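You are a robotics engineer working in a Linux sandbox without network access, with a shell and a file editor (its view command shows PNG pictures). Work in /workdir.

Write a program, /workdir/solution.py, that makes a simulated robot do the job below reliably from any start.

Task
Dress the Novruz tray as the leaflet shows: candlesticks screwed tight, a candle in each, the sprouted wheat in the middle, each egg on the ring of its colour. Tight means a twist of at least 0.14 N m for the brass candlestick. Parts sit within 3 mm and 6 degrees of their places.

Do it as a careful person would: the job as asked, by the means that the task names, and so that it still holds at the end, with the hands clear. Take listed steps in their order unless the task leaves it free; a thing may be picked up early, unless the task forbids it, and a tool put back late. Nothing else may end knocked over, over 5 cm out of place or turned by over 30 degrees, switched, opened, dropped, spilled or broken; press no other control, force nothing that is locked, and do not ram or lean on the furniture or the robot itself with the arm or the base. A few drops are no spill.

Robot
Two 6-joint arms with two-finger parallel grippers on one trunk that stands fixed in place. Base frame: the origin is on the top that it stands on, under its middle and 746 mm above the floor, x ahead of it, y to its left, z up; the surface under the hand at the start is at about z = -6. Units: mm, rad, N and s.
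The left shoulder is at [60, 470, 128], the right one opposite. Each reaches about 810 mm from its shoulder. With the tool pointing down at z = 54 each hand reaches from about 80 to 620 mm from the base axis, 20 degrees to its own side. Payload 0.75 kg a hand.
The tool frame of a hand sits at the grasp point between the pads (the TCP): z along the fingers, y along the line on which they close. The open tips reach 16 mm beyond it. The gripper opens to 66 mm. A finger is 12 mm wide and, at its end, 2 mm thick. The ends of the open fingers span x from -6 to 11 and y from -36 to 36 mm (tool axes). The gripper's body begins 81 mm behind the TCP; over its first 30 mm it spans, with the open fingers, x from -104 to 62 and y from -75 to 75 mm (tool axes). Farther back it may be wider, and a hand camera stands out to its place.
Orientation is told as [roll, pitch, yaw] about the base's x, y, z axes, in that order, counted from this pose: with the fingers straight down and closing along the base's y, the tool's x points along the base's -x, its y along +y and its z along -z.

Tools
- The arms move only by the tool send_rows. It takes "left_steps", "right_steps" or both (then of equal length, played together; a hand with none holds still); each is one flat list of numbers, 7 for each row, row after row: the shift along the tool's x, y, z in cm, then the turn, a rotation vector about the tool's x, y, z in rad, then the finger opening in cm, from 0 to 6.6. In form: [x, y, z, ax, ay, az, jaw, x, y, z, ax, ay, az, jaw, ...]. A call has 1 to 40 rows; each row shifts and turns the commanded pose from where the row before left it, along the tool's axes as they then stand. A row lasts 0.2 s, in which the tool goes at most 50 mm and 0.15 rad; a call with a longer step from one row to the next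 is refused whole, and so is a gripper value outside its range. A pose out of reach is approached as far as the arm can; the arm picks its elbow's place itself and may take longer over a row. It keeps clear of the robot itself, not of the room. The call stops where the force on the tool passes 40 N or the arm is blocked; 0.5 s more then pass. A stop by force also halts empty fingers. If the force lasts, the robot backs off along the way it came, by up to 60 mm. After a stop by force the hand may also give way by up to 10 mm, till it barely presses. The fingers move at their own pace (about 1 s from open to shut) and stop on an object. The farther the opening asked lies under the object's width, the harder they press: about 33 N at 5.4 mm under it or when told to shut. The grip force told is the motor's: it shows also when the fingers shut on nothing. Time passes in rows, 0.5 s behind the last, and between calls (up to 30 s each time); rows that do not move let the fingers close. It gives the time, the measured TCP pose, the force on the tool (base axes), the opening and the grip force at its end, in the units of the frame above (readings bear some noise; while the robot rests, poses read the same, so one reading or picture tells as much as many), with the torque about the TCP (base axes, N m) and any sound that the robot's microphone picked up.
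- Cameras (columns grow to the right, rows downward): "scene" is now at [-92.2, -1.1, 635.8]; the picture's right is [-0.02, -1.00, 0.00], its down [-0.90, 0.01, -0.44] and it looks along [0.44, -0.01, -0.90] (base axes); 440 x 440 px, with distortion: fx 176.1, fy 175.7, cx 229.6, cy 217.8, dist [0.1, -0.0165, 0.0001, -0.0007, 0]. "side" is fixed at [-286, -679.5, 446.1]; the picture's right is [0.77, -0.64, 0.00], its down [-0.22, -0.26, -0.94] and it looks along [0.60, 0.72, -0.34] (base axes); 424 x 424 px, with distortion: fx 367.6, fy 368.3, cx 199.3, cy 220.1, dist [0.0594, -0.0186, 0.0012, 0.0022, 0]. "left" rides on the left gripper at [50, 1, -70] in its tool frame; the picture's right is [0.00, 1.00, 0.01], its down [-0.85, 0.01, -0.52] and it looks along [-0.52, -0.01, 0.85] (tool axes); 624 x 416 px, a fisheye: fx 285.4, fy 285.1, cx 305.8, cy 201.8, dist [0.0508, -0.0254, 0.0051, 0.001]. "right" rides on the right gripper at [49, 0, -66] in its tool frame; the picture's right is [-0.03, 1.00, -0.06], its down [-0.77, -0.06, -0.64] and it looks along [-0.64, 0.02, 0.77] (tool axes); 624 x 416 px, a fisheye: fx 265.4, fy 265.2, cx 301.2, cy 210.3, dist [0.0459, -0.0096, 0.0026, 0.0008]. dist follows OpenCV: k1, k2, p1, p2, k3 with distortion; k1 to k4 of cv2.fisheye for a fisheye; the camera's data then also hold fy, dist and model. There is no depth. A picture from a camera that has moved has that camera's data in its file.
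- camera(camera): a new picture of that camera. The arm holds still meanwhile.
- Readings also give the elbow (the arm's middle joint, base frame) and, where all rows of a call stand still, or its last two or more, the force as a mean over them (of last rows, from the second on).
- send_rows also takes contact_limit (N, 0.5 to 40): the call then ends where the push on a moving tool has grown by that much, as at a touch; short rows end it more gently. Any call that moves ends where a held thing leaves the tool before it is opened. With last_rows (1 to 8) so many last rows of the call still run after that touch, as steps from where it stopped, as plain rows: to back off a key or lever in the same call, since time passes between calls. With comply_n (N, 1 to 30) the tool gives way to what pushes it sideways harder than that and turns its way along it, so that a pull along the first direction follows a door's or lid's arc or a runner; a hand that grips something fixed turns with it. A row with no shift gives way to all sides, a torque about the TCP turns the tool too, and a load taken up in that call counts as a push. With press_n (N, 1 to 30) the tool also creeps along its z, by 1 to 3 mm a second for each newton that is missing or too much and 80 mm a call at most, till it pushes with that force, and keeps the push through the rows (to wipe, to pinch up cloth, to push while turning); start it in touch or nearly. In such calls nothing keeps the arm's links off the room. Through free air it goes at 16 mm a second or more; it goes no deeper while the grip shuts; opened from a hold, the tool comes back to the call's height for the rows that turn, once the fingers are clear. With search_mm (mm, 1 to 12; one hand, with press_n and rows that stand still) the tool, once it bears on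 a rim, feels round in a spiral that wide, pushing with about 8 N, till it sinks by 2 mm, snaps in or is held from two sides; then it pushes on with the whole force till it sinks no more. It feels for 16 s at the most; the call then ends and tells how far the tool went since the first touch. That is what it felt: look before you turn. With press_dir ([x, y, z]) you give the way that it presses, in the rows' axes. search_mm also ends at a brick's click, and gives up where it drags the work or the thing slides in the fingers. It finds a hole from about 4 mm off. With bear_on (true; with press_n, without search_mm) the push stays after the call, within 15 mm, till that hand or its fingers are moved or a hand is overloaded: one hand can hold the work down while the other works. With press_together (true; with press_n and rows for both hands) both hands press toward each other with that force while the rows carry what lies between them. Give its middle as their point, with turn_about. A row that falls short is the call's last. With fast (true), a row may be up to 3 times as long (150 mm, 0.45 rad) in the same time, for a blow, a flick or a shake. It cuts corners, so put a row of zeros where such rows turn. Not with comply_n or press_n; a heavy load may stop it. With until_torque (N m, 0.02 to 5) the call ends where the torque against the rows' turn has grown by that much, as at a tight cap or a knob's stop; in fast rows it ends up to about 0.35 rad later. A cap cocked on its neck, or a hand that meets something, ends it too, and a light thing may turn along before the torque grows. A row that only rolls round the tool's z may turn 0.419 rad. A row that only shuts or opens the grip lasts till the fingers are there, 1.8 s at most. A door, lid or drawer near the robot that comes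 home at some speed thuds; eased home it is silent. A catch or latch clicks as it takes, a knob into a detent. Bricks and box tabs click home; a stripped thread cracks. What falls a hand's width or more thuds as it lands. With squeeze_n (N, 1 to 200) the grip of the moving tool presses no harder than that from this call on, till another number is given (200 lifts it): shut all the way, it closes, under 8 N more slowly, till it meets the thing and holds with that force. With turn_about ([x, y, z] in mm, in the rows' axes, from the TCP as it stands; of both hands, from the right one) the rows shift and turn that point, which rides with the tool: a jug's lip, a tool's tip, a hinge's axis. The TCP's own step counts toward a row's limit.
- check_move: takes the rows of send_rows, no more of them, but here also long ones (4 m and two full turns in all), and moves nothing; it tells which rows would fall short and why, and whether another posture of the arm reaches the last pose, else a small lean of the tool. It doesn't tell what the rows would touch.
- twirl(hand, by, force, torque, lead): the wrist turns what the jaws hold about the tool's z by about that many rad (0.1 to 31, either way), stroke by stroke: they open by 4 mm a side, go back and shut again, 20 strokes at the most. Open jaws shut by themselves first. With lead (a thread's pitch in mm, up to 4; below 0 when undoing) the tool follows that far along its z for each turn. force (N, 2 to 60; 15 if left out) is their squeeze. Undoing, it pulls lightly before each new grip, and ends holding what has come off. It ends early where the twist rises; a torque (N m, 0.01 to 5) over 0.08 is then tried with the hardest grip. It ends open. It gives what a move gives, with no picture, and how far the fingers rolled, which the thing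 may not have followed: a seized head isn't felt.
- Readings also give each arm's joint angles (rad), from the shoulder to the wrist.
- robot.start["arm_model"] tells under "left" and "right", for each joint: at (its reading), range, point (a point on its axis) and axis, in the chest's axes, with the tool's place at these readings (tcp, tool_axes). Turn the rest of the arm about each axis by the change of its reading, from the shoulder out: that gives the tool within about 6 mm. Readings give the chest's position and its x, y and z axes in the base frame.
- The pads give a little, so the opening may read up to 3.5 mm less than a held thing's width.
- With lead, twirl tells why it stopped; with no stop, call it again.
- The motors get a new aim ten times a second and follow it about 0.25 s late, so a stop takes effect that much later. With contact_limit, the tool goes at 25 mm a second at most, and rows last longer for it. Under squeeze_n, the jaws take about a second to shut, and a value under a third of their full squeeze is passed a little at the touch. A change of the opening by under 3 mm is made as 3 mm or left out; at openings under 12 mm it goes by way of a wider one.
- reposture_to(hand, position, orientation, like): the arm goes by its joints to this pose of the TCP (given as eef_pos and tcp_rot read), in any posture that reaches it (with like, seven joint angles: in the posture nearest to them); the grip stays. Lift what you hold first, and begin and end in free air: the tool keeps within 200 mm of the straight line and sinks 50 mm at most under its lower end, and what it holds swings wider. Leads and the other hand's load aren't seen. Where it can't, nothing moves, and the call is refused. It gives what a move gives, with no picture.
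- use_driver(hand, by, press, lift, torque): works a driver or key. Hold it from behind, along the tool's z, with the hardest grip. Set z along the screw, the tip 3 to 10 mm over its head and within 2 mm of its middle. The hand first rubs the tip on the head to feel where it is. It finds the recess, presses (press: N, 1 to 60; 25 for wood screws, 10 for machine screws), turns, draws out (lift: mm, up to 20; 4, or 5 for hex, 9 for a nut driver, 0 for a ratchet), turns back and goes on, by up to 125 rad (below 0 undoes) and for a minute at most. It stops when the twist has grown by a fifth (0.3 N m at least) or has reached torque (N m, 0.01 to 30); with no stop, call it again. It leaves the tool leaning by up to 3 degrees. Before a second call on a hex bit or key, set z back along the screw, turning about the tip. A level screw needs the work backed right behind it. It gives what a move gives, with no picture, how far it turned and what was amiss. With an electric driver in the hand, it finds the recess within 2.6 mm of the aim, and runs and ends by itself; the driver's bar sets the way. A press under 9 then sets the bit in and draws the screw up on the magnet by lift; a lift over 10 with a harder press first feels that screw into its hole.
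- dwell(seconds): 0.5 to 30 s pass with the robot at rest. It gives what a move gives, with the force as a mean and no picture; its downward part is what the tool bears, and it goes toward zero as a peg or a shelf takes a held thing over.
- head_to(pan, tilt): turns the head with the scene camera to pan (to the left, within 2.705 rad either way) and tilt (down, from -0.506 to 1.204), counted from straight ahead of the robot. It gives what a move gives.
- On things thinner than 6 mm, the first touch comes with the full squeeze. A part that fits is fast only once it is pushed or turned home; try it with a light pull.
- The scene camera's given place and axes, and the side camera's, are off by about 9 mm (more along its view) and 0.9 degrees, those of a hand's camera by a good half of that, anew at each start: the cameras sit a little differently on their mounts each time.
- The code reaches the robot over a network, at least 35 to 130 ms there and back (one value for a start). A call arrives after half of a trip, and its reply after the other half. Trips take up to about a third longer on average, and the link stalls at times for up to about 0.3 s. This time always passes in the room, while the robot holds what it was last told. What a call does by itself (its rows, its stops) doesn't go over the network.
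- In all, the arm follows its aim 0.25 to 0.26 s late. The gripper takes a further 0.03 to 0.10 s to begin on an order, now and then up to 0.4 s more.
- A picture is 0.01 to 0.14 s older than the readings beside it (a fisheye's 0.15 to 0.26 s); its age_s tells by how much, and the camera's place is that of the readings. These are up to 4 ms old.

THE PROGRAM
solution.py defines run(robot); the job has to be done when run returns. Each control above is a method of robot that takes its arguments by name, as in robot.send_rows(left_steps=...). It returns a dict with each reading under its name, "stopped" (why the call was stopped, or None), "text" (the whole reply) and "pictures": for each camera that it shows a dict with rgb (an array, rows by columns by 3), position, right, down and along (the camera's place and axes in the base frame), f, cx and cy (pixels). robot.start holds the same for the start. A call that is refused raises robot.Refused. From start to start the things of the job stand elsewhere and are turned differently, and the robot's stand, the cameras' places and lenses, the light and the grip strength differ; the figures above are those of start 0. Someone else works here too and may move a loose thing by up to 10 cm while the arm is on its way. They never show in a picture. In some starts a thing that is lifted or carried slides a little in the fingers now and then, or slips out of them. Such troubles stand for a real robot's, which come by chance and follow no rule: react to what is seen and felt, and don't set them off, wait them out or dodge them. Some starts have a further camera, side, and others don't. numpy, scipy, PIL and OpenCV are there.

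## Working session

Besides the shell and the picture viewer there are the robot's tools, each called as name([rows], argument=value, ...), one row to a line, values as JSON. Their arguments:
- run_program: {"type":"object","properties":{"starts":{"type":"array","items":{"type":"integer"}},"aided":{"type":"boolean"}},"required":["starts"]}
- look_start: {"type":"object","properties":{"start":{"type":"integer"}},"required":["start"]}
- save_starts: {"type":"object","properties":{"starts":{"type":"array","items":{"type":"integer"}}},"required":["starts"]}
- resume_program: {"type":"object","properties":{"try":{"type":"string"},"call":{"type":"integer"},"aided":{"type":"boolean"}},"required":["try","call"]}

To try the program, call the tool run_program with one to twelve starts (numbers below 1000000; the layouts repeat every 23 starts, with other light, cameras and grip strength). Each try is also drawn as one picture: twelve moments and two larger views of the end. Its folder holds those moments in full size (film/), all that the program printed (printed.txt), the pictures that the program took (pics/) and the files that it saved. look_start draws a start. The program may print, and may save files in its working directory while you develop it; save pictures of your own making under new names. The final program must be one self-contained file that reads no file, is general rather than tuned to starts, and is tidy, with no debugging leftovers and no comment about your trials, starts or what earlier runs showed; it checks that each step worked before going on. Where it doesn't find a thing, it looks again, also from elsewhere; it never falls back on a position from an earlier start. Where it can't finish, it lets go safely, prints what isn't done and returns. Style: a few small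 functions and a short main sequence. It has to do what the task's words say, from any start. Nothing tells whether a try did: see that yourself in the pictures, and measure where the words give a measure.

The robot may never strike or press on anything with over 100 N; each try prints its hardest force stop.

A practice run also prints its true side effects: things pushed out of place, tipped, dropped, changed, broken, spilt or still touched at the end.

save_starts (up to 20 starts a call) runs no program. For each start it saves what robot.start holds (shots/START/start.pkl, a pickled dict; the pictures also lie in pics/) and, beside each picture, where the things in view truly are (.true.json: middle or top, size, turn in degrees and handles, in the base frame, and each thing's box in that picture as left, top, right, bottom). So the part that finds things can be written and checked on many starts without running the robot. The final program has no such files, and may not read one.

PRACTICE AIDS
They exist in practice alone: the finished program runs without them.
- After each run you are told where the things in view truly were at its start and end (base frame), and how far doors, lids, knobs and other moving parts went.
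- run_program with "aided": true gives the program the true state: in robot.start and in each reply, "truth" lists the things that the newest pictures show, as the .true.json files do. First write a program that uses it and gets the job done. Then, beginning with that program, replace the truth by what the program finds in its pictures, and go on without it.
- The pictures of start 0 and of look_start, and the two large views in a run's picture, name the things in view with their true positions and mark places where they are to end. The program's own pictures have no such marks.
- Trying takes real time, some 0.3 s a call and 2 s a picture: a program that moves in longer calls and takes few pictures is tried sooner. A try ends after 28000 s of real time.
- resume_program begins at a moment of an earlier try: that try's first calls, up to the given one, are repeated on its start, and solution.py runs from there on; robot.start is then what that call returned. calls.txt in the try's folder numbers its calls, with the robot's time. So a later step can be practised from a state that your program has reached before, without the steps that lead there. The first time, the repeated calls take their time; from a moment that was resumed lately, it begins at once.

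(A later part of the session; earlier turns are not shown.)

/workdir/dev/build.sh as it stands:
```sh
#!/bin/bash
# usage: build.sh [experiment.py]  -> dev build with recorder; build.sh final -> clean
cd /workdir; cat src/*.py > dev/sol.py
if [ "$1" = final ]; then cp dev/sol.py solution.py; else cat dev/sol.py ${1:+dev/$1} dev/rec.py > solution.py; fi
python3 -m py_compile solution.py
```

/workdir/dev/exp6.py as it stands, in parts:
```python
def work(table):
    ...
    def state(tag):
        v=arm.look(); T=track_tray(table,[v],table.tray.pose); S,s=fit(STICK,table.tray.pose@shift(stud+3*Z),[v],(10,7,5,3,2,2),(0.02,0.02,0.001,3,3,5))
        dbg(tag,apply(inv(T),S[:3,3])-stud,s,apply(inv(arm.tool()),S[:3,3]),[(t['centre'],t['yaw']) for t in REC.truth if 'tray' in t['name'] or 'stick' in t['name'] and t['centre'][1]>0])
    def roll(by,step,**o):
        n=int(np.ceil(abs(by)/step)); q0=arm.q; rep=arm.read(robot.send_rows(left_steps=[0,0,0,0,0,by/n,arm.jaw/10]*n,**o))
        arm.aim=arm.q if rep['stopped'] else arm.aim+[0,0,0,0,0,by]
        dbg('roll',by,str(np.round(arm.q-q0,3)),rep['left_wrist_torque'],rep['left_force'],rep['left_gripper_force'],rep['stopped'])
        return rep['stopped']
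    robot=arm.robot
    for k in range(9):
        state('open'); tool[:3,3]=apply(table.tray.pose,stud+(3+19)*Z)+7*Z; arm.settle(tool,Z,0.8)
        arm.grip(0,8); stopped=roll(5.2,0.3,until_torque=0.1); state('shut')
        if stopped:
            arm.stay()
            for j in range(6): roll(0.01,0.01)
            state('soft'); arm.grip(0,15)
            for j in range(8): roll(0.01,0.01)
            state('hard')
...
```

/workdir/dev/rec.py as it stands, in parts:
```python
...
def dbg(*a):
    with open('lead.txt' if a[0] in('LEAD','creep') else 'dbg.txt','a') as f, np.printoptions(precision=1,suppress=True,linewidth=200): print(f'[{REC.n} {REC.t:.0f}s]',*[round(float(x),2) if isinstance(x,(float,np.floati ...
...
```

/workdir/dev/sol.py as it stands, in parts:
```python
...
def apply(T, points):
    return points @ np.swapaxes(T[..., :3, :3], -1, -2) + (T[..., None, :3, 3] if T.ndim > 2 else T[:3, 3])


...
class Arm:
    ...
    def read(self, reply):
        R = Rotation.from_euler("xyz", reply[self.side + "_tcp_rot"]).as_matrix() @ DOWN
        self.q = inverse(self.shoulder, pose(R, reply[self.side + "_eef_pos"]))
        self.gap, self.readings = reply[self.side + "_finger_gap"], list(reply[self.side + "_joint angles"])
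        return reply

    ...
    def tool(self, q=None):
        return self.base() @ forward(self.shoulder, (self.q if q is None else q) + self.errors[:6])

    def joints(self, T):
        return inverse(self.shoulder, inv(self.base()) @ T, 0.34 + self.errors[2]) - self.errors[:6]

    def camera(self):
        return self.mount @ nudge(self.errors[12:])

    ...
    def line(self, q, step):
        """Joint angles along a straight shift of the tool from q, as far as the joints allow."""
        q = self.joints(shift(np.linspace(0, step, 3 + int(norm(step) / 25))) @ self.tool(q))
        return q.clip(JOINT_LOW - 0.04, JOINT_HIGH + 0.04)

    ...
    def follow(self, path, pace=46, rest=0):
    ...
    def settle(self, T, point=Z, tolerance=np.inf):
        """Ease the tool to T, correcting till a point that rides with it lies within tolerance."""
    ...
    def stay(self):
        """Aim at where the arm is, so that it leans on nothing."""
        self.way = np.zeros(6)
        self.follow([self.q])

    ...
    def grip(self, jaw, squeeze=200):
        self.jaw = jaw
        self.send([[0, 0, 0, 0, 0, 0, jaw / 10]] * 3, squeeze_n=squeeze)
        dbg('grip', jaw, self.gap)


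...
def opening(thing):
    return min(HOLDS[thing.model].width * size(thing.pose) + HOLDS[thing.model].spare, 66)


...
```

```bash
cd /workdir; grep -v "travel [01]\.\|settle" runs/013_start15/dbg.txt | cut -c1-210; grep -c settle runs/013_start15/dbg.txt
```

```text
[130 242s] inspect candlestick [279.6  90.3  37.9] 0.38 0.79 0.79 <err 0.4 1.3 1.2 tilt 0>
[130 242s] tray [-1.   0.5  0.7] 0.91
[134 253s] tray [1.  0.  0.6] 0.9
[134 253s] open [-0.8  0.2  4.4] 0.62 [ 0.1 -1.  30.4] [([267.0, 1.0, 8.0], -98.0), ([279.0, 91.0, 39.0], 154.0)]
[136 256s] grip 0 39.5
[137 261s] roll 5.2 [ 0.000e+00  1.000e-03  3.000e-03 -3.000e-03 -5.000e-03  5.189e+00] [0.12, -0.01, 0.14] [-0.4, -1.2, 1.2] 8.6 None
[139 261s] tray [-0.5 -0.4  1.4] 0.85
[139 261s] shut [-0.8  0.2  3.3] 0.67 [-0.1 -0.4 19.7] [([267.0, 1.0, 8.0], -98.0), ([279.0, 91.0, 38.0], -129.0)]
[140 262s] grip 40.68 41.4
[141 266s] roll -5.2 [-1.000e-03  1.000e-03 -1.000e-03  1.000e-03  3.000e-03 -5.178e+00] [0.08, 0.02, -0.12] [0.1, 0.9, 2.2] 0.1 None
[142 266s] tray [ 1.4 -0.2  0.9] 0.89
[142 266s] open [-0.8  0.1  3.7] 0.64 [ 0.3 -1.  19.9] [([267.0, 1.0, 8.0], -98.0), ([279.0, 91.0, 38.0], -67.0)]
[145 271s] grip 0 26.9
[146 278s] roll 5.2 [ 4.000e-03 -1.000e-03  2.000e-03  2.000e-03 -3.000e-03  5.182e+00] [0.12, 0.03, 0.12] [2.2, -2.5, -0.1] 8.9 None
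[147 278s] tray [-1.6 -0.   1.2] 0.8
[147 278s] shut [-0.7  0.1  2.4] 0.64 [-2.  -0.2 25.9] [([267.0, 1.0, 8.0], -98.0), ([280.0, 91.0, 37.0], -5.0)]
[148 280s] grip 40.68 40.7
[149 283s] roll -5.19 [-0.000e+00  0.000e+00 -4.000e-03 -0.000e+00  5.000e-03 -5.173e+00] [-0.15, 0.0, -0.11] [0.1, 1.2, -3.6] 0.1 None
[151 283s] tray [1.8 0.2 0.6] 0.89
[151 283s] open [-0.9  0.2  2.7] 0.68 [-2.3 -0.3 27. ] [([267.0, 1.0, 8.0], -98.0), ([280.0, 91.0, 37.0], -5.0)]
[154 288s] grip 0 27.1
[155 296s] roll 5.2 [-0.000e+00  1.000e-03  2.000e-03 -4.000e-03 -5.000e-03  5.189e+00] [-0.21, 0.02, 0.2] [-1.0, -1.9, 3.4] 9.1 None
[156 296s] tray [-2.2 -0.1  1.2] 0.88
[156 296s] shut [-0.7  0.1  1.4] 0.65 [ 0.6 -0.3 24.3] [([267.0, 1.0, 8.0], -98.0), ([280.0, 91.0, 36.0], 57.0)]
[157 298s] grip 40.68 40.9
[158 301s] roll -5.19 [ 0.00e+00  2.00e-03  2.00e-03  0.00e+00 -5.00e-03 -5.17e+00] [-0.07, -0.09, -0.16] [-0.4, 1.1, 1.1] 0.2 None
[160 301s] tray [1.4 0.4 0.6] 0.89
[160 301s] open [-0.7  0.2  1.6] 0.66 [ 1.1  0.2 23.5] [([267.0, 1.0, 8.0], -98.0), ([280.0, 91.0, 36.0], 57.0)]
[163 306s] grip 0 27.3
[164 314s] roll 5.2 [ 5.00e-03 -2.00e-03 -0.00e+00 -4.00e-03 -3.00e-03  5.19e+00] [0.15, -0.06, 0.19] [3.5, -5.9, -0.2] 7.5 None
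[166 314s] tray [-1.  -0.2  1. ] 0.84
[166 314s] shut [-0.8  0.2  0.6] 0.7 [-2.5 -0.4 26.8] [([267.0, 1.0, 8.0], -98.0), ([280.0, 91.0, 35.0], 152.0)]
[167 316s] grip 40.68 40.1
[168 319s] roll -5.2 [-0.000e+00 -0.000e+00 -2.000e-03  2.000e-03  3.000e-03 -5.186e+00] [-0.06, 0.0, -0.06] [0.5, -1.6, -3.2] 0.1 None
[170 319s] tray [1.7 0.1 0.7] 0.91
[170 319s] open [-0.9  0.2  0.7] 0.68 [-1.6  1.8 27.8] [([267.0, 1.0, 8.0], -98.0), ([280.0, 91.0, 35.0], 152.0)]
[174 325s] grip 0 27.3
[175 333s] roll 5.2 [ 1.400e-02  2.000e-03 -7.000e-03 -3.000e-03 -1.500e-02  5.186e+00] [0.11, 0.1, 0.23] [6.5, -7.8, 0.4] 5.9 None
[176 333s] tray [-3.2  2.   1.4] 0.83
[176 333s] shut [-0.8  0.4  0.7] 0.73 [-11.6  -0.6  25.5] [([266.0, 3.0, 8.0], -97.0), ([276.0, 94.0, 35.0], 144.0)]
[177 335s] grip 40.68 40.5
[178 338s] roll -5.19 [-4.000e-03 -1.000e-03  1.000e-03  3.000e-03  9.000e-03 -5.177e+00] [0.05, -0.02, -0.14] [0.4, 2.6, 0.5] 0.1 None
[180 338s] tray [ 2.7 -0.3  0.8] 0.89
[180 338s] open [-0.6  0.1  0.8] 0.67 [-0.5  5.2 24.4] [([266.0, 3.0, 8.0], -97.0), ([276.0, 94.0, 35.0], 144.0)]
[186 347s] grip 0 27.1
[187 355s] roll 5.2 [ 1.000e-02 -5.000e-03 -3.000e-03  3.000e-03 -1.800e-02  5.184e+00] [-0.14, -0.05, 0.08] [-0.7, 2.9, -0.4] 0.6 stopped in row 18 (left hand): the held thing left the tool; the commanded pose
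[188 355s] tray [-1.   0.4  1.6] 0.41
[188 355s] shut [-0.  -0.3  0.1] 0.16 [-6.5  1.5 30.5] [([262.0, 9.0, 8.0], -93.0), ([267.0, 100.0, 35.0], 146.0)]
[190 357s] roll 0.01 [-0.001 -0.001  0.001  0.002  0.004  0.006] [-0.1, -0.05, 0.09] [0.4, -0.6, -4.3] 9.9 None
[191 358s] roll 0.01 [ 0.001 -0.    -0.001 -0.    -0.003  0.007] [-0.12, 0.0, 0.13] [1.5, -4.5, -3.1] 9.8 None
[192 359s] roll 0.01 [-0.     0.001  0.    -0.003  0.001  0.024] [0.11, 0.02, 0.07] [0.3, -4.3, -3.1] 9.9 None
[193 360s] roll 0.01 [-0.001 -0.     0.     0.001  0.002  0.004] [-0.1, -0.03, 0.1] [0.8, -1.3, -4.4] 10.0 None
[194 360s] roll 0.01 [ 0.    -0.001  0.001  0.002 -0.002  0.007] [-0.11, -0.03, 0.12] [1.7, -3.4, -3.0] 9.5 None
[195 361s] roll 0.01 [ 0.     0.    -0.001 -0.003  0.001  0.011] [0.13, -0.01, 0.09] [2.4, -4.6, -2.9] 9.4 None
[196 361s] tray [-0.6  0.9  1.5] 0.46
[196 361s] soft [-0.7 -0.2  3.8] 0.11 [-9.8 -0.1 31.3] [([262.0, 9.0, 8.0], -93.0), ([267.0, 100.0, 35.0], 146.0)]
[197 363s] grip 0 0.0
[198 363s] roll 0.01 [-0.001 -0.001  0.001  0.005 -0.002  0.005] [-0.08, -0.03, 0.12] [1.4, -4.2, -3.9] 9.9 None
[199 364s] roll 0.01 [ 0.001  0.001 -0.001 -0.003  0.     0.019] [0.13, -0.01, 0.07] [3.1, -6.1, -2.1] 9.7 None
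[200 365s] roll 0.01 [ 0.    -0.     0.001 -0.     0.004  0.007] [-0.12, -0.02, 0.11] [-1.0, -0.7, -3.3] 9.6 None
[201 366s] roll 0.01 [-0.001  0.001 -0.002  0.003 -0.003  0.001] [0.06, 0.09, 0.16] [5.1, -8.2, -2.2] 9.5 None
[202 366s] roll 0.01 [ 0.    -0.001  0.    -0.001  0.003  0.017] [-0.08, -0.06, 0.13] [0.5, -3.1, -3.5] 10.6 None
[203 367s] roll 0.01 [-0.    -0.     0.001 -0.002 -0.002  0.01 ] [0.15, -0.01, 0.11] [1.6, -3.8, -2.4] 10.2 None
[204 368s] roll 0.01 [-0.    -0.003  0.001  0.003 -0.007  0.005] [-0.07, 0.04, 0.1] [3.6, -8.2, -1.2] 10.2 None
[205 369s] roll 0.01 [ 0.001  0.001 -0.001 -0.001  0.004  0.013] [-0.11, -0.04, 0.1] [1.2, -5.0, -2.7] 9.2 None
[206 369s] tray [-1.1 -0.5  0.6] 0.52
[206 369s] hard [-2.4 -0.9 -2.8] 0.09 [-13.1  -0.   39.6] [([262.0, 9.0, 8.0], -93.0), ([267.0, 100.0, 35.0], 146.0)]
[207 371s] grip 40.68 39.9
[208 374s] roll -5.32 [ 3.100e-02 -1.400e-02  5.000e-03  2.100e-02  7.000e-03 -5.309e+00] [0.09, 0.15, -0.18] [3.5, 7.6, 2.2] 0.1 None
[211 374s] tray [ 1.3 -3.6 -0. ] 0.2
17
```

```bash
cd /workdir && python3 - <<'E'
s=open('dev/exp6.py').read()
s=s[:s.index('    for k in range(9)')]+'''    hits=0
    for k in range(7):
        state('open'); tool[:3,3]=apply(table.tray.pose,stud+(2+19)*Z)+7*Z; arm.settle(tool,Z,0.8)
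        arm.grip(0); stopped=roll(5.2 if k<4 else 1.5,0.3,until_torque=[0.16,0.2,0.3][hits]); state('shut')
        if stopped: hits+=1; dbg(REC.last); arm.stay()
        arm.grip(opening(stick)); roll(arm.joints(tool)[5]-arm.q[5],0.41)
        if hits==3: break
    state('end'); arm.follow(arm.line(arm.q,60*Z))
'''
s=s.replace("str(np.round(arm.q-q0,3)),rep['left_wrist","(arm.q-q0)*1000,rep['left_wrist")
open('dev/exp6.py','w').write(s)
E
dev/build.sh exp6.py
```

```text
(no output)
```

resume_program(try="012_start15", call=124, aided=true)

```text
start 15: the program crashed; ended at 333 s after 63 calls; force stops 0; side effects: kh stick1 is still touched; picture: runs/014_start15/film.png
truly, at the start (base frame, mm): copper novruz tray middle [266.0, 1.0, 8.0], turned -98.0 degrees; green dyed egg middle [72.0, 196.0, 18.0], turned 64.0 degrees; blue dyed egg middle [373.0, 337.0, 18.0], turned -151.0 degrees; yellow dyed egg middle [203.0, 389.0, 18.0], turned 68.0 degrees; red dyed egg middle [384.0, 152.0, 19.0], turned 144.0 degrees; red novruz candle middle [343.0, -244.0, 66.0], turned -91.0 degrees; red novruz candle middle [369.0, -279.0, 66.0], turned -14.0 degrees; pot of sprouted wheat middle [234.0, -366.0, 54.0], turned 120.0 degrees; brass candlestick middle [178.0, -200.0, 18.0], turned 102.0 degrees; brass candlestick middle [401.0, -225.0, 18.0], turned -7.0 degrees; leaflet middle [503.0, 61.0, 131.0], turned -87.0 degrees; candle board middle [295.0, -305.0, 15.0], turned -81.0 degrees; egg stand middle [231.0, 259.0, 8.0], turned -75.0 degrees; blue jeans middle [298.0, 502.0, 33.0], its own corners (two of the hem, then the upper outer ends) [[460.0, 574.0, 22.0], [313.0, 605.0, 24.0], [206.0, 592.0, 1.0], [270.0, 501.0, 5.0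]], the middle of its top edge [211.0, 509.0, 0.0], 24% lying open; yellow t-shirt middle [414.0, -550.0, 34.0], its own corners (two of the hem, then the upper outer ends) [[410.0, -469.0, 0.0], [436.0, -542.0, 0.0], [318.0, -576.0, 0.0], [480.0, -482.0, 1.0]], the middle of its top edge [371.0, -646.0, 0.0], 17% lying open
truly, at the end (base frame, mm): copper novruz tray middle [269.0, 9.0, 8.0], turned -98.0 degrees; green dyed egg middle [72.0, 196.0, 18.0], turned 64.0 degrees; blue dyed egg middle [373.0, 337.0, 18.0], turned -151.0 degrees; yellow dyed egg middle [203.0, 389.0, 18.0], turned 68.0 degrees; red dyed egg middle [384.0, 152.0, 19.0], turned 144.0 degrees; red novruz candle middle [343.0, -244.0, 66.0], turned -91.0 degrees; red novruz candle middle [369.0, -279.0, 66.0], turned -14.0 degrees; pot of sprouted wheat middle [234.0, -366.0, 54.0], turned 120.0 degrees; brass candlestick middle [178.0, -200.0, 18.0], turned 102.0 degrees; brass candlestick middle [282.0, 99.0, 35.0], turned 134.0 degrees; egg stand middle [231.0, 259.0, 8.0], turned -75.0 degrees; leaflet middle [503.0, 61.0, 131.0], turned -87.0 degrees; yellow t-shirt middle [414.0, -550.0, 34.0], its own corners (two of the hem, then the upper outer ends) [[410.0, -469.0, 0.0], [436.0, -542.0, 0.0], [318.0, -576.0, 0.0], [480.0, -482.0, 1.0]], the middle of its top edge [371.0, -646.0, 0.0], 17% lying open; candle board middle [295.0, -305.0, 15.0], turned -81.0 degrees; spool of red ribbon middle [625.0, -604.0, 32.0], turned -92.0 degrees; tin of metal polish middle [648.0, -437.0, 30.0], turned -120.0 degrees
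Traceback (most recent call last):
  File "solution.py", line 1341, in run
    REC.n=n; work(table)
             ~~~~^^^^^^^
  File "solution.py", line 1280, in work
    state('open'); tool[:3,3]=apply(table.tray.pose,stud+(2+19)*Z)+7*Z; arm.settle(tool,Z,0.8)
    ~~~~~^^^^^^^^
  File "solution.py", line 1270, in state
    v=arm.look(); T=track_tray(table,[v],table.tray.pose); S,s=fit(STICK,table.tray.pose@shift(stud+3*Z),[v],(10,7,5,3,2,2),(0.02,0.02,0.001,3,3,5))
                    ~~~~~~~~~~^^^^^^^^^^^^^^^^^^^^^^^^^^^
  File "solution.py", line 1087, in track_tray
    raise Setback("the tray is not where it was")
<run_path>.Setback: the tray is not where it was
```

```bash
cd /workdir; grep -v "travel [01]\.\|settle\|tray \[\|grip 40" runs/014_start15/dbg.txt | cut -c1-300
```

```text
[131 242s] inspect candlestick [280.   90.   38.2] 0.07 0.78 0.78 <err 0.8 1.0 1.5 tilt 0>
[135 253s] open [-0.8  0.1  4.5] 0.76 [-1. -1. 31.] [([267.0, 1.0, 8.0], -98.0), ([279.0, 91.0, 39.0], 154.0)]
[140 260s] grip 0 26.7
[141 268s] roll 5.2 [   2.4   -2.     6.8   -0.6   -6.2 5194.6] [-0.13, 0.02, 0.13] [2.7, -4.2, 0.5] 33.3 None
[142 268s] shut [-0.7  0.3  3.5] 0.67 [-1.6 -0.3 23.2] [([266.0, 1.0, 8.0], -98.0), ([279.0, 92.0, 38.0], -141.0)]
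[144 272s] roll -5.19 [   -0.7    -0.2    -1.6    -1.      3.4 -5172.4] [0.05, 0.12, -0.07] [2.8, -4.2, -2.6] 0.0 None
[146 272s] open [-0.9  0.1  3.2] 0.68 [-1.2  0.3 24.4] [([266.0, 1.0, 8.0], -98.0), ([279.0, 92.0, 38.0], -141.0)]
[148 276s] grip 0 26.7
[149 282s] roll 5.2 [   0.9    1.     1.3   -2.    -2.5 5190.1] [0.07, -0.09, 0.1] [-1.1, 0.0, 1.4] 33.7 None
[150 282s] shut [-0.8  0.1  2.1] 0.69 [-0.4 -0.4 23.4] [([266.0, 1.0, 8.0], -98.0), ([279.0, 92.0, 37.0], -78.0)]
[152 286s] roll -5.19 [   -0.5    -0.6     0.9     0.6    -6.5 -5171.5] [0.14, 0.02, -0.14] [-1.5, -0.4, 0.7] 0.0 None
[154 286s] open [-0.9  0.2  2.3] 0.66 [-1.2 -0.1 23.6] [([266.0, 1.0, 8.0], -98.0), ([279.0, 92.0, 37.0], -78.0)]
[157 291s] grip 0 26.0
[158 298s] roll 5.2 [   2.     3.5   -1.5    2.9    1.7 5182.2] [0.19, -0.15, 0.08] [0.9, 1.2, 0.1] 32.5 None
[159 298s] shut [-0.8  0.1  1.2] 0.71 [-1.7 -0.4 23.4] [([266.0, 1.0, 8.0], -98.0), ([279.0, 92.0, 36.0], -13.0)]
[161 303s] roll -5.18 [   -0.2     1.3    -2.6    -4.6     5.6 -5166.7] [0.01, 0.06, -0.09] [-1.1, 4.0, 0.0] 0.0 None
[163 303s] open [-0.7  0.2  1.5] 0.74 [-1.3 -2.8 23.6] [([266.0, 1.0, 8.0], -98.0), ([279.0, 92.0, 36.0], -13.0)]
[166 308s] grip 0 26.0
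[167 312s] roll 5.2 [  -2.1    4.1   -4.3   -8.9   -6.2 3648.1] [-0.04, 0.09, -0.33] [-1.7, 3.4, -1.5] 32.5 stopped in row 14 (left hand): the torque grew by the amount asked; the commanded pose is now the measured one
[168 312s] shut [-0.3 -0.5  1. ] 0.64 [ 1.4 -0.3 23.4] [([266.0, 1.0, 8.0], -98.0), ([278.0, 92.0, 35.0], 139.0)]
[168 312s] {}
[171 317s] roll -3.63 [    0.2     1.5    -9.8    -2.7     6.6 -3625.4] [0.1, -0.02, -0.12] [0.7, -1.7, -2.7] 0.1 None
[173 317s] open [-0.8  0.1  0.5] 0.64 [-4.5 -0.4 29. ] [([266.0, 2.0, 8.0], -98.0), ([278.0, 92.0, 35.0], 139.0)]
[180 327s] grip 0 26.0
[181 329s] roll 1.5 [ -28.3   -4.1    5.5  -14.6   19.4 1492.2] [-0.07, -0.1, -0.03] [-1.2, 2.0, -1.0] 18.5 stopped in row 5 (left hand): the held thing left the tool; the commanded pose is now the measured one
[182 329s] shut [-0.8 -0.4  1.4] 0.07 [-14.8   3.4  23.7] [([269.0, 3.0, 8.0], -100.0), ([284.0, 93.0, 35.0], 133.0)]
[182 329s] {}
[185 333s] roll -1.5 [  -14.9    -0.3   -10.2    -6.8   -13.7 -1477.7] [0.15, 0.21, -0.29] [2.0, -9.6, -3.5] 1.0 None
```

```bash
cd /workdir && python3 - <<'E'
s=open('dev/exp6.py').read()
s=s[:s.index('    hits=0')]+'''    def yaw():
        robot.camera(camera='left'); dbg('   yaw',[(t['centre'],t['yaw']) for t in REC.truth if 'tray' in t['name'] or 'stick' in t['name'] and t['centre'][1]>0])
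    def centre():
        state('open'); tool[:3,3]=apply(table.tray.pose,stud+(2+19)*Z)+7*Z; arm.settle(tool,Z,0.8); arm.grip(0)
    for k in range(7):
        centre(); stopped=roll(5.2,0.3,until_torque=0.08) if k<3 else roll(4,0.1,until_torque=0.06); state('shut')
        if stopped: arm.stay()
        arm.grip(opening(stick)); roll(arm.joints(tool)[5]-arm.q[5],0.41)
        if stopped and k>2: break
    for lim in (0.1,0.15,0.2,0.25):
        centre(); stopped=roll(0.3,0.015,until_torque=lim); state('lim %s'%lim)
        if stopped: arm.stay()
        arm.grip(opening(stick))
    centre()
    for k in range(14): roll(-0.02,0.02); yaw()
    for k in range(22): roll(0.02,0.02); yaw()
    state('end'); arm.stay(); arm.grip(opening(stick)); arm.follow(arm.line(arm.q,60*Z))
'''
s=s.replace("rep['left_wrist_torque']","rep['left_wrist_torque'][2]").replace("rep['stopped'])\n        return","(rep['stopped'] or '')[:50])\n        return")
open('dev/exp6.py','w').write(s)
E
dev/build.sh exp6.py
```

```text
(no output)
```

resume_program(try="012_start15", call=124, aided=true)

```text
start 15: the program ran to its end; ended at 430 s after 175 calls; force stops 0; side effects: none; picture: runs/015_start15/film.png
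truly, at the start (base frame, mm): copper novruz tray middle [266.0, 1.0, 8.0], turned -98.0 degrees; green dyed egg middle [72.0, 196.0, 18.0], turned 64.0 degrees; blue dyed egg middle [373.0, 337.0, 18.0], turned -151.0 degrees; yellow dyed egg middle [203.0, 389.0, 18.0], turned 68.0 degrees; red dyed egg middle [384.0, 152.0, 19.0], turned 144.0 degrees; red novruz candle middle [343.0, -244.0, 66.0], turned -91.0 degrees; red novruz candle middle [369.0, -279.0, 66.0], turned -14.0 degrees; pot of sprouted wheat middle [234.0, -366.0, 54.0], turned 120.0 degrees; brass candlestick middle [178.0, -200.0, 18.0], turned 102.0 degrees; brass candlestick middle [401.0, -225.0, 18.0], turned -7.0 degrees; leaflet middle [503.0, 61.0, 131.0], turned -87.0 degrees; candle board middle [295.0, -305.0, 15.0], turned -81.0 degrees; egg stand middle [231.0, 259.0, 8.0], turned -75.0 degrees; blue jeans middle [298.0, 502.0, 33.0], its own corners (two of the hem, then the upper outer ends) [[460.0, 574.0, 22.0], [313.0, 605.0, 24.0], [206.0, 592.0, 1.0], [270.0, 501.0, 5.0]], the middle of its top edge [211.0, 509.0, 0.0], 24% lying open; yellow t-shirt middle [414.0, -550.0, 34.0], its own corners (two of the hem, then the upper outer ends) [[410.0, -469.0, 0.0], [436.0, -542.0, 0.0], [318.0, -576.0, 0.0], [480.0, -482.0, 1.0]], the middle of its top edge [371.0, -646.0, 0.0], 17% lying open
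truly, at the end (base frame, mm): copper novruz tray middle [266.0, 2.0, 8.0], turned -97.0 degrees; green dyed egg middle [72.0, 196.0, 18.0], turned 64.0 degrees; blue dyed egg middle [373.0, 337.0, 18.0], turned -151.0 degrees; yellow dyed egg middle [203.0, 389.0, 18.0], turned 68.0 degrees; red dyed egg middle [384.0, 152.0, 19.0], turned 144.0 degrees; red novruz candle middle [343.0, -244.0, 66.0], turned -91.0 degrees; red novruz candle middle [369.0, -279.0, 66.0], turned -14.0 degrees; pot of sprouted wheat middle [234.0, -366.0, 54.0], turned 120.0 degrees; brass candlestick middle [178.0, -200.0, 18.0], turned 102.0 degrees; brass candlestick middle [277.0, 93.0, 35.0], turned 135.0 degrees; egg stand middle [231.0, 259.0, 8.0], turned -75.0 degrees; leaflet middle [503.0, 61.0, 131.0], turned -87.0 degrees; yellow t-shirt middle [414.0, -550.0, 34.0], its own corners (two of the hem, then the upper outer ends) [[410.0, -469.0, 0.0], [436.0, -542.0, 0.0], [318.0, -576.0, 0.0], [480.0, -482.0, 1.0]], the middle of its top edge [371.0, -646.0, 0.0], 17% lying open; candle board middle [295.0, -305.0, 15.0], turned -81.0 degrees; spool of red ribbon middle [625.0, -604.0, 32.0], turned -92.0 degrees; tin of metal polish middle [648.0, -437.0, 30.0], turned -120.0 degrees
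```

```bash
cd /workdir; grep -v "travel [01]\.\|settle\|tray \[\|grip 40\|roll -[345]" runs/015_start15/dbg.txt | cut -c1-200 | sed 's/\.0\b//g' | awk '/yaw/{printf "%s\n", substr($0,12); next} {printf "%s%s", $0, (/roll -?0.02/?"":"\n")}'
```

```text
[130 242s] inspect candlestick [279.9  90.   38.2] 0.28 0.78 0.78 <err 0.7 1 1.5 tilt 0>
[134 253s] open [-0.9  0.2  4.4] 0.68 [-0.8 -1.3 30.8] [([267, 1, 8], -98), ([279, 91, 39], 154)]
[136 256s] grip 0 38.6
[137 264s] roll 5.2 [  -0.8    1.5    1.     2.2   -1.6 5182.8] 0.14 [0.1, -1.7, 3.1] 33.1 
[139 264s] shut [-0.7  0.1  3.3] 0.72 [-0.2 -0.3 19.9] [([267, 1, 8], -98), ([279, 91, 38], -143)]
[143 269s] open [-0.8  0.1  3.8] 0.64 [ 0.3 -0.6 18.9] [([267, 1, 8], -98), ([279, 91, 38], 1)]
[146 274s] grip 0 26.9
[147 278s] roll 5.2 [  -0.9   -0.2    1.4    1.4   -0.1 5182.7] 0.13 [3.2, -3.4, -0.3] 32.8 
[148 278s] shut [-0.7 -0.   3. ] 0.71 [-0.9 -0.2 23.5] [([266, 1, 8], -98), ([279, 92, 38], 64)]
[153 282s] open [-0.8  0.3  2.8] 0.75 [-0.2 -2.  23.9] [([266, 1, 8], -98), ([279, 92, 37], 64)]
[159 291s] grip 0 26.7
[160 295s] roll 5.2 [  -0.6    2.2   -0.6    1.2   -0.2 5198.1] 0.1 [-3.9, 8.6, 0.4] 32.7 
[161 295s] shut [-0.7  0.2  1.8] 0.7 [-0.4 -0.3 23.2] [([266, 1, 8], -98), ([279, 92, 36], 127)]
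[165 300s] open [-0.7  0.3  2. ] 0.73 [-0.4 -1.2 22.6] [([266, 1, 8], -98), ([279, 92, 36], 127)]
[168 305s] grip 0 26.7
[169 319s] roll 4 [  -1.5    0.5    1.7   -2.2    1.1 3986.8] 0.15 [-0.1, -3, -0.2] 32.8 
[171 319s] shut [-0.5 -0.3  1.6] 0.7 [-0.1 -0.3 24.9] [([266, 2, 8], -97), ([278, 93, 36], -101)]
[175 323s] open [-0.8  0.2  1. ] 0.75 [ 1.3  1.  25.3] [([266, 2, 8], -97), ([278, 93, 36], -101)]
[177 326s] grip 0 26
[178 335s] roll 4 [  -0.8   -0.3    1.3    0.9    0.4 1872. ] -0.34 [-1, 2.2, -0.6] 32.7 stopped in row 20 (left hand): the torque grew by 
[179 335s] shut [-0.7  0.1  1.2] 0.64 [-0.8 -0.2 26. ] [([266, 2, 8], -97), ([277, 93, 35], 151)]
[182 339s] roll -1.86 [   -0.5     0.9    -2.1     2.1    10.1 -1857.2] -0.12 [-0.4, 0, -4.3] 0 
[183 339s] open [-0.9  0.3  0.7] 0.67 [-1.1  0.2 28. ] [([266, 2, 8], -97), ([277, 93, 35], 152)]
[189 347s] grip 0 26.7
[190 352s] roll 0.3 [  0.8  -0.5   1.1  -1.1  -1.4 127.1] -0.04 [-1.7, 2.6, -1.1] 33.5 stopped in row 10 (left hand): the torque grew by 
[191 352s] lim 0.1 [-0.8  0.1  0.6] 0.78 [ 0.2 -0.2 26.6] [([266, 2, 8], -97), ([277, 93, 35], 145)]
[194 354s] open [-0.9  0.1  0.5] 0.73 [ 0.3 -0.3 26.7] [([266, 2, 8], -97), ([277, 93, 35], 145)]
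[196 358s] grip 0 26.7
[197 363s] roll 0.3 [  0.2   0.7  -1.1  -1.4   2.  187.7] -0.07 [0, 1.1, -1.5] 32.6 stopped in row 16 (left hand): the torque grew by 
[199 363s] lim 0.15 [-0.8  0.2  0.6] 0.77 [-1.3 -0.3 25.4] [([266, 2, 8], -97), ([277, 93, 35], 135)]
[202 366s] open [-0.7  0.2  0.7] 0.74 [-2.4  0.7 25.3] [([266, 2, 8], -97), ([277, 93, 35], 135)]
[205 372s] grip 0 26
[206 374s] roll 0.3 [ 1.1  2.4 -3.9 -3.3  4.6 64.6] -0.04 [-1.3, 2.7, -0.3] 32.9 stopped in row 7 (left hand): the torque grew by t
[207 374s] lim 0.2 [-0.7  0.2  0.6] 0.69 [-1.3 -0.2 24.5] [([266, 2, 8], -97), ([277, 93, 35], 135)]
[210 377s] open [-0.7  0.2  0.7] 0.73 [-0.8  0.5 24.5] [([266, 2, 8], -97), ([277, 93, 35], 135)]
[215 384s] grip 0 26
[216 387s] roll 0.3 [ 1.2 -0.9  2.1 -1.3 -1.7 67.6] 0.05 [-0.9, 1.9, 0.2] 32.6 stopped in row 7 (left hand): the torque grew by t
[217 387s] lim 0.25 [-0.8  0.2  0.7] 0.66 [-0.2 -0.2 26.6] [([266, 2, 8], -97), ([277, 93, 35], 135)]
[220 389s] open [-0.8  0.2  0.7] 0.71 [ 0.3  0.6 26.5] [([266, 2, 8], -97), ([277, 93, 35], 135)]
[223 394s] grip 0 26
[224 395s] roll -0.02 [ 0.8  0.6 -1.1 -2.   1.5 -1.4] -0.32 [-3.5, 8.8, 0.6] 32.9    yaw [([266, 2, 8], -97), ([277, 93, 35], 135)]
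[226 396s] roll -0.02 [ -0.6  -0.1   0.2   1.5  -0.2 -20.2] -0.42 [-2.9, 5.9, 1] 33.2    yaw [([266, 2, 8], -97), ([277, 93, 35], 136)]
[228 397s] roll -0.02 [  0.6  -0.6   0.9  -1.4  -1.3 -19.9] -0.41 [-3.7, 6.3, -0.2] 33.2    yaw [([266, 2, 8], -97), ([277, 93, 35], 137)]
[230 398s] roll -0.02 [ -0.6   0.    0.    1.5   0.  -23.3] -0.38 [-2.5, 6.2, 0.3] 33.1    yaw [([266, 2, 8], -97), ([277, 93, 35], 138)]
[232 398s] roll -0.02 [  0.6   0.7  -1.2  -1.4   1.7 -18.8] -0.38 [-2.7, 6.4, -0.4] 33    yaw [([266, 2, 8], -97), ([277, 93, 35], 140)]
[234 399s] roll -0.02 [ -0.1  -0.3   0.5   0.2  -0.7 -20.2] -0.38 [-1.9, 7, 0.7] 33.4    yaw [([266, 2, 8], -97), ([277, 93, 35], 141)]
[236 400s] roll -0.02 [  0.2   1.2  -1.9  -0.    2.4 -19.7] -0.33 [-4.1, 8.9, -0.5] 32.9    yaw [([266, 2, 8], -97), ([277, 93, 35], 142)]
[238 401s] roll -0.02 [ -0.7   0.1  -0.1   1.6   0.2 -22.3] -0.36 [-2.2, 6.1, 1.1] 33.4    yaw [([266, 2, 8], -97), ([277, 93, 35], 143)]
[240 402s] roll -0.02 [  0.9  -0.4   0.5  -2.2  -0.8 -21.2] -0.37 [-2.2, 6.9, 0.4] 32.8    yaw [([266, 2, 8], -97), ([277, 93, 35], 144)]
[242 403s] roll -0.02 [  0.2   0.4  -0.7  -0.4   1.  -17.7] -0.32 [-2.5, 6.3, 0.6] 33.4    yaw [([266, 2, 8], -97), ([277, 93, 35], 145)]
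[244 404s] roll -0.02 [ -0.4  -1.1   1.8   1.1  -2.5 -18. ] -0.31 [-2.9, 5.9, 0.6] 32.3    yaw [([266, 2, 8], -97), ([277, 93, 35], 146)]
[246 405s] roll -0.02 [  0.2   0.6  -1.   -0.5   1.4 -25.5] -0.28 [-2.6, 6.2, 0.4] 32.9    yaw [([266, 2, 8], -97), ([277, 93, 35], 148)]
[248 406s] roll -0.02 [ -0.9   0.7  -1.    2.    1.5 -17.6] -0.27 [-2.4, 6.6, 0.8] 33.3    yaw [([266, 2, 8], -97), ([277, 93, 35], 149)]
[250 406s] roll -0.02 [  0.4  -0.7   1.   -1.   -1.5 -20.3] -0.26 [-1.9, 6.4, 0.5] 32.6    yaw [([266, 2, 8], -97), ([277, 93, 35], 150)]
[252 407s] roll 0.02 [0. 0. 0. 0. 0. 0.] -0.06 [-1.7, 2.5, 1.4] 33    yaw [([266, 2, 8], -97), ([277, 93, 35], 150)]
[254 408s] roll 0.02 [-0.4  0.8 -1.2  0.8  1.7 15.4] 0.29 [-5.1, 7.4, 0.2] 33    yaw [([266, 2, 8], -97), ([277, 93, 35], 150)]
[256 409s] roll 0.02 [ 0.7 -0.   0.  -1.8 -0.1 15.4] 0.3 [-4.4, 7.1, 0.3] 33.1    yaw [([266, 2, 8], -97), ([277, 93, 35], 149)]
[258 410s] roll 0.02 [-0.2 -0.6  0.9  0.5 -1.3 23.5] 0.31 [-2.2, 2.1, 0.7] 32.9    yaw [([266, 2, 8], -97), ([277, 93, 35], 148)]
[260 411s] roll 0.02 [-0.3  0.1 -0.2  0.7  0.3 17.4] 0.29 [-4.8, 6.8, -0.2] 33.3    yaw [([266, 2, 8], -97), ([277, 93, 35], 147)]
[262 412s] roll 0.02 [ 0.2 -0.4  0.6 -0.5 -0.8 23.4] 0.29 [-0.6, 1.7, 0.5] 32.2    yaw [([266, 2, 8], -97), ([277, 93, 35], 146)]
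[264 413s] roll 0.02 [-0.1 -0.4  0.6  0.3 -0.8 14.7] 0.34 [-1.1, 1.1, 1.3] 33.3    yaw [([266, 2, 8], -97), ([277, 93, 35], 145)]
[266 413s] roll 0.02 [-0.2  1.  -1.7  0.2  1.9 22.8] 0.31 [-0.7, 1.2, 0.5] 33    yaw [([266, 2, 8], -97), ([277, 93, 35], 144)]
[268 414s] roll 0.02 [ 0.3 -0.2  0.3 -0.6 -0.4 17.5] 0.35 [-2.9, 3.2, 0] 32.6    yaw [([266, 2, 8], -97), ([277, 93, 35], 144)]
[270 415s] roll 0.02 [-0.2 -0.6  0.9  0.5 -1.3 23.6] 0.32 [-2.9, 3.5, 0.9] 33.1    yaw [([266, 2, 8], -97), ([277, 93, 35], 142)]
[272 416s] roll 0.02 [-0.1 -0.4  0.6  0.3 -0.8 14.7] 0.37 [-0.8, 1.1, 0.6] 33.2    yaw [([266, 2, 8], -97), ([277, 93, 35], 142)]
[274 417s] roll 0.02 [ 0.3  1.1 -1.8 -0.7  2.6 19.6] 0.36 [-1.4, 1.7, 0.6] 33.1    yaw [([266, 2, 8], -97), ([277, 93, 35], 141)]
[276 418s] roll 0.02 [-0.2 -0.5  0.7  0.4 -1.  18.6] 0.34 [-3.3, 5, -0.5] 33.3    yaw [([266, 2, 8], -97), ([277, 93, 35], 140)]
[278 419s] roll 0.02 [ 0.7  0.1 -0.2 -1.6  0.3 19.3] 0.34 [-3.3, 4.4, -0.8] 33.3    yaw [([266, 2, 8], -97), ([277, 93, 35], 139)]
[280 420s] roll 0.02 [-0.4  0.1 -0.1  0.9  0.1 19.3] 0.34 [-3.2, 4.4, 0.6] 33.3    yaw [([266, 2, 8], -97), ([277, 93, 35], 138)]
[282 420s] roll 0.02 [-0.4  0.  -0.   1.   0.  20.2] 0.36 [-3.7, 5.1, 0.4] 33.1    yaw [([266, 2, 8], -97), ([277, 93, 35], 137)]
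[284 421s] roll 0.02 [ 0.2 -0.1  0.2 -0.6 -0.3 18.4] 0.36 [-2.6, 4.8, 0.8] 33    yaw [([266, 2, 8], -97), ([277, 93, 35], 136)]
[286 422s] roll 0.02 [ 0.2 -0.2  0.3 -0.5 -0.4 21.4] 0.36 [-3.5, 5.1, 0.1] 33    yaw [([266, 2, 8], -97), ([277, 93, 35], 135)]
[288 423s] roll 0.02 [-0.1  0.3 -0.4  0.1  0.6 22.9] 0.48 [-1.8, 5.4, 1] 32.6    yaw [([266, 2, 8], -97), ([277, 93, 35], 135)]
[290 424s] roll 0.02 [-0.1 -0.4  0.6  0.3 -0.8 14.7] 0.5 [-2.7, 4.1, 1.3] 33.5    yaw [([266, 2, 8], -97), ([277, 93, 35], 135)]
[292 425s] roll 0.02 [-0.4  0.1 -0.1  0.4 -0.7 17.5] 0.52 [-1.8, 4.2, 0.3] 33.2    yaw [([266, 2, 8], -97), ([277, 93, 35], 135)]
[294 426s] roll 0.02 [ 0.5  0.7 -0.5 -1.9 -0.9 25.2] 0.54 [-4.7, 5.8, -0.4] 32.9    yaw [([266, 2, 8], -97), ([277, 93, 35], 135)]
[296 426s] end [-0.8  0.2  0.6] 0.7 [-1.5 -0.2 25.1] [([266, 2, 8], -97), ([277, 93, 35], 135)]
[299 430s] cpu 4.72
```

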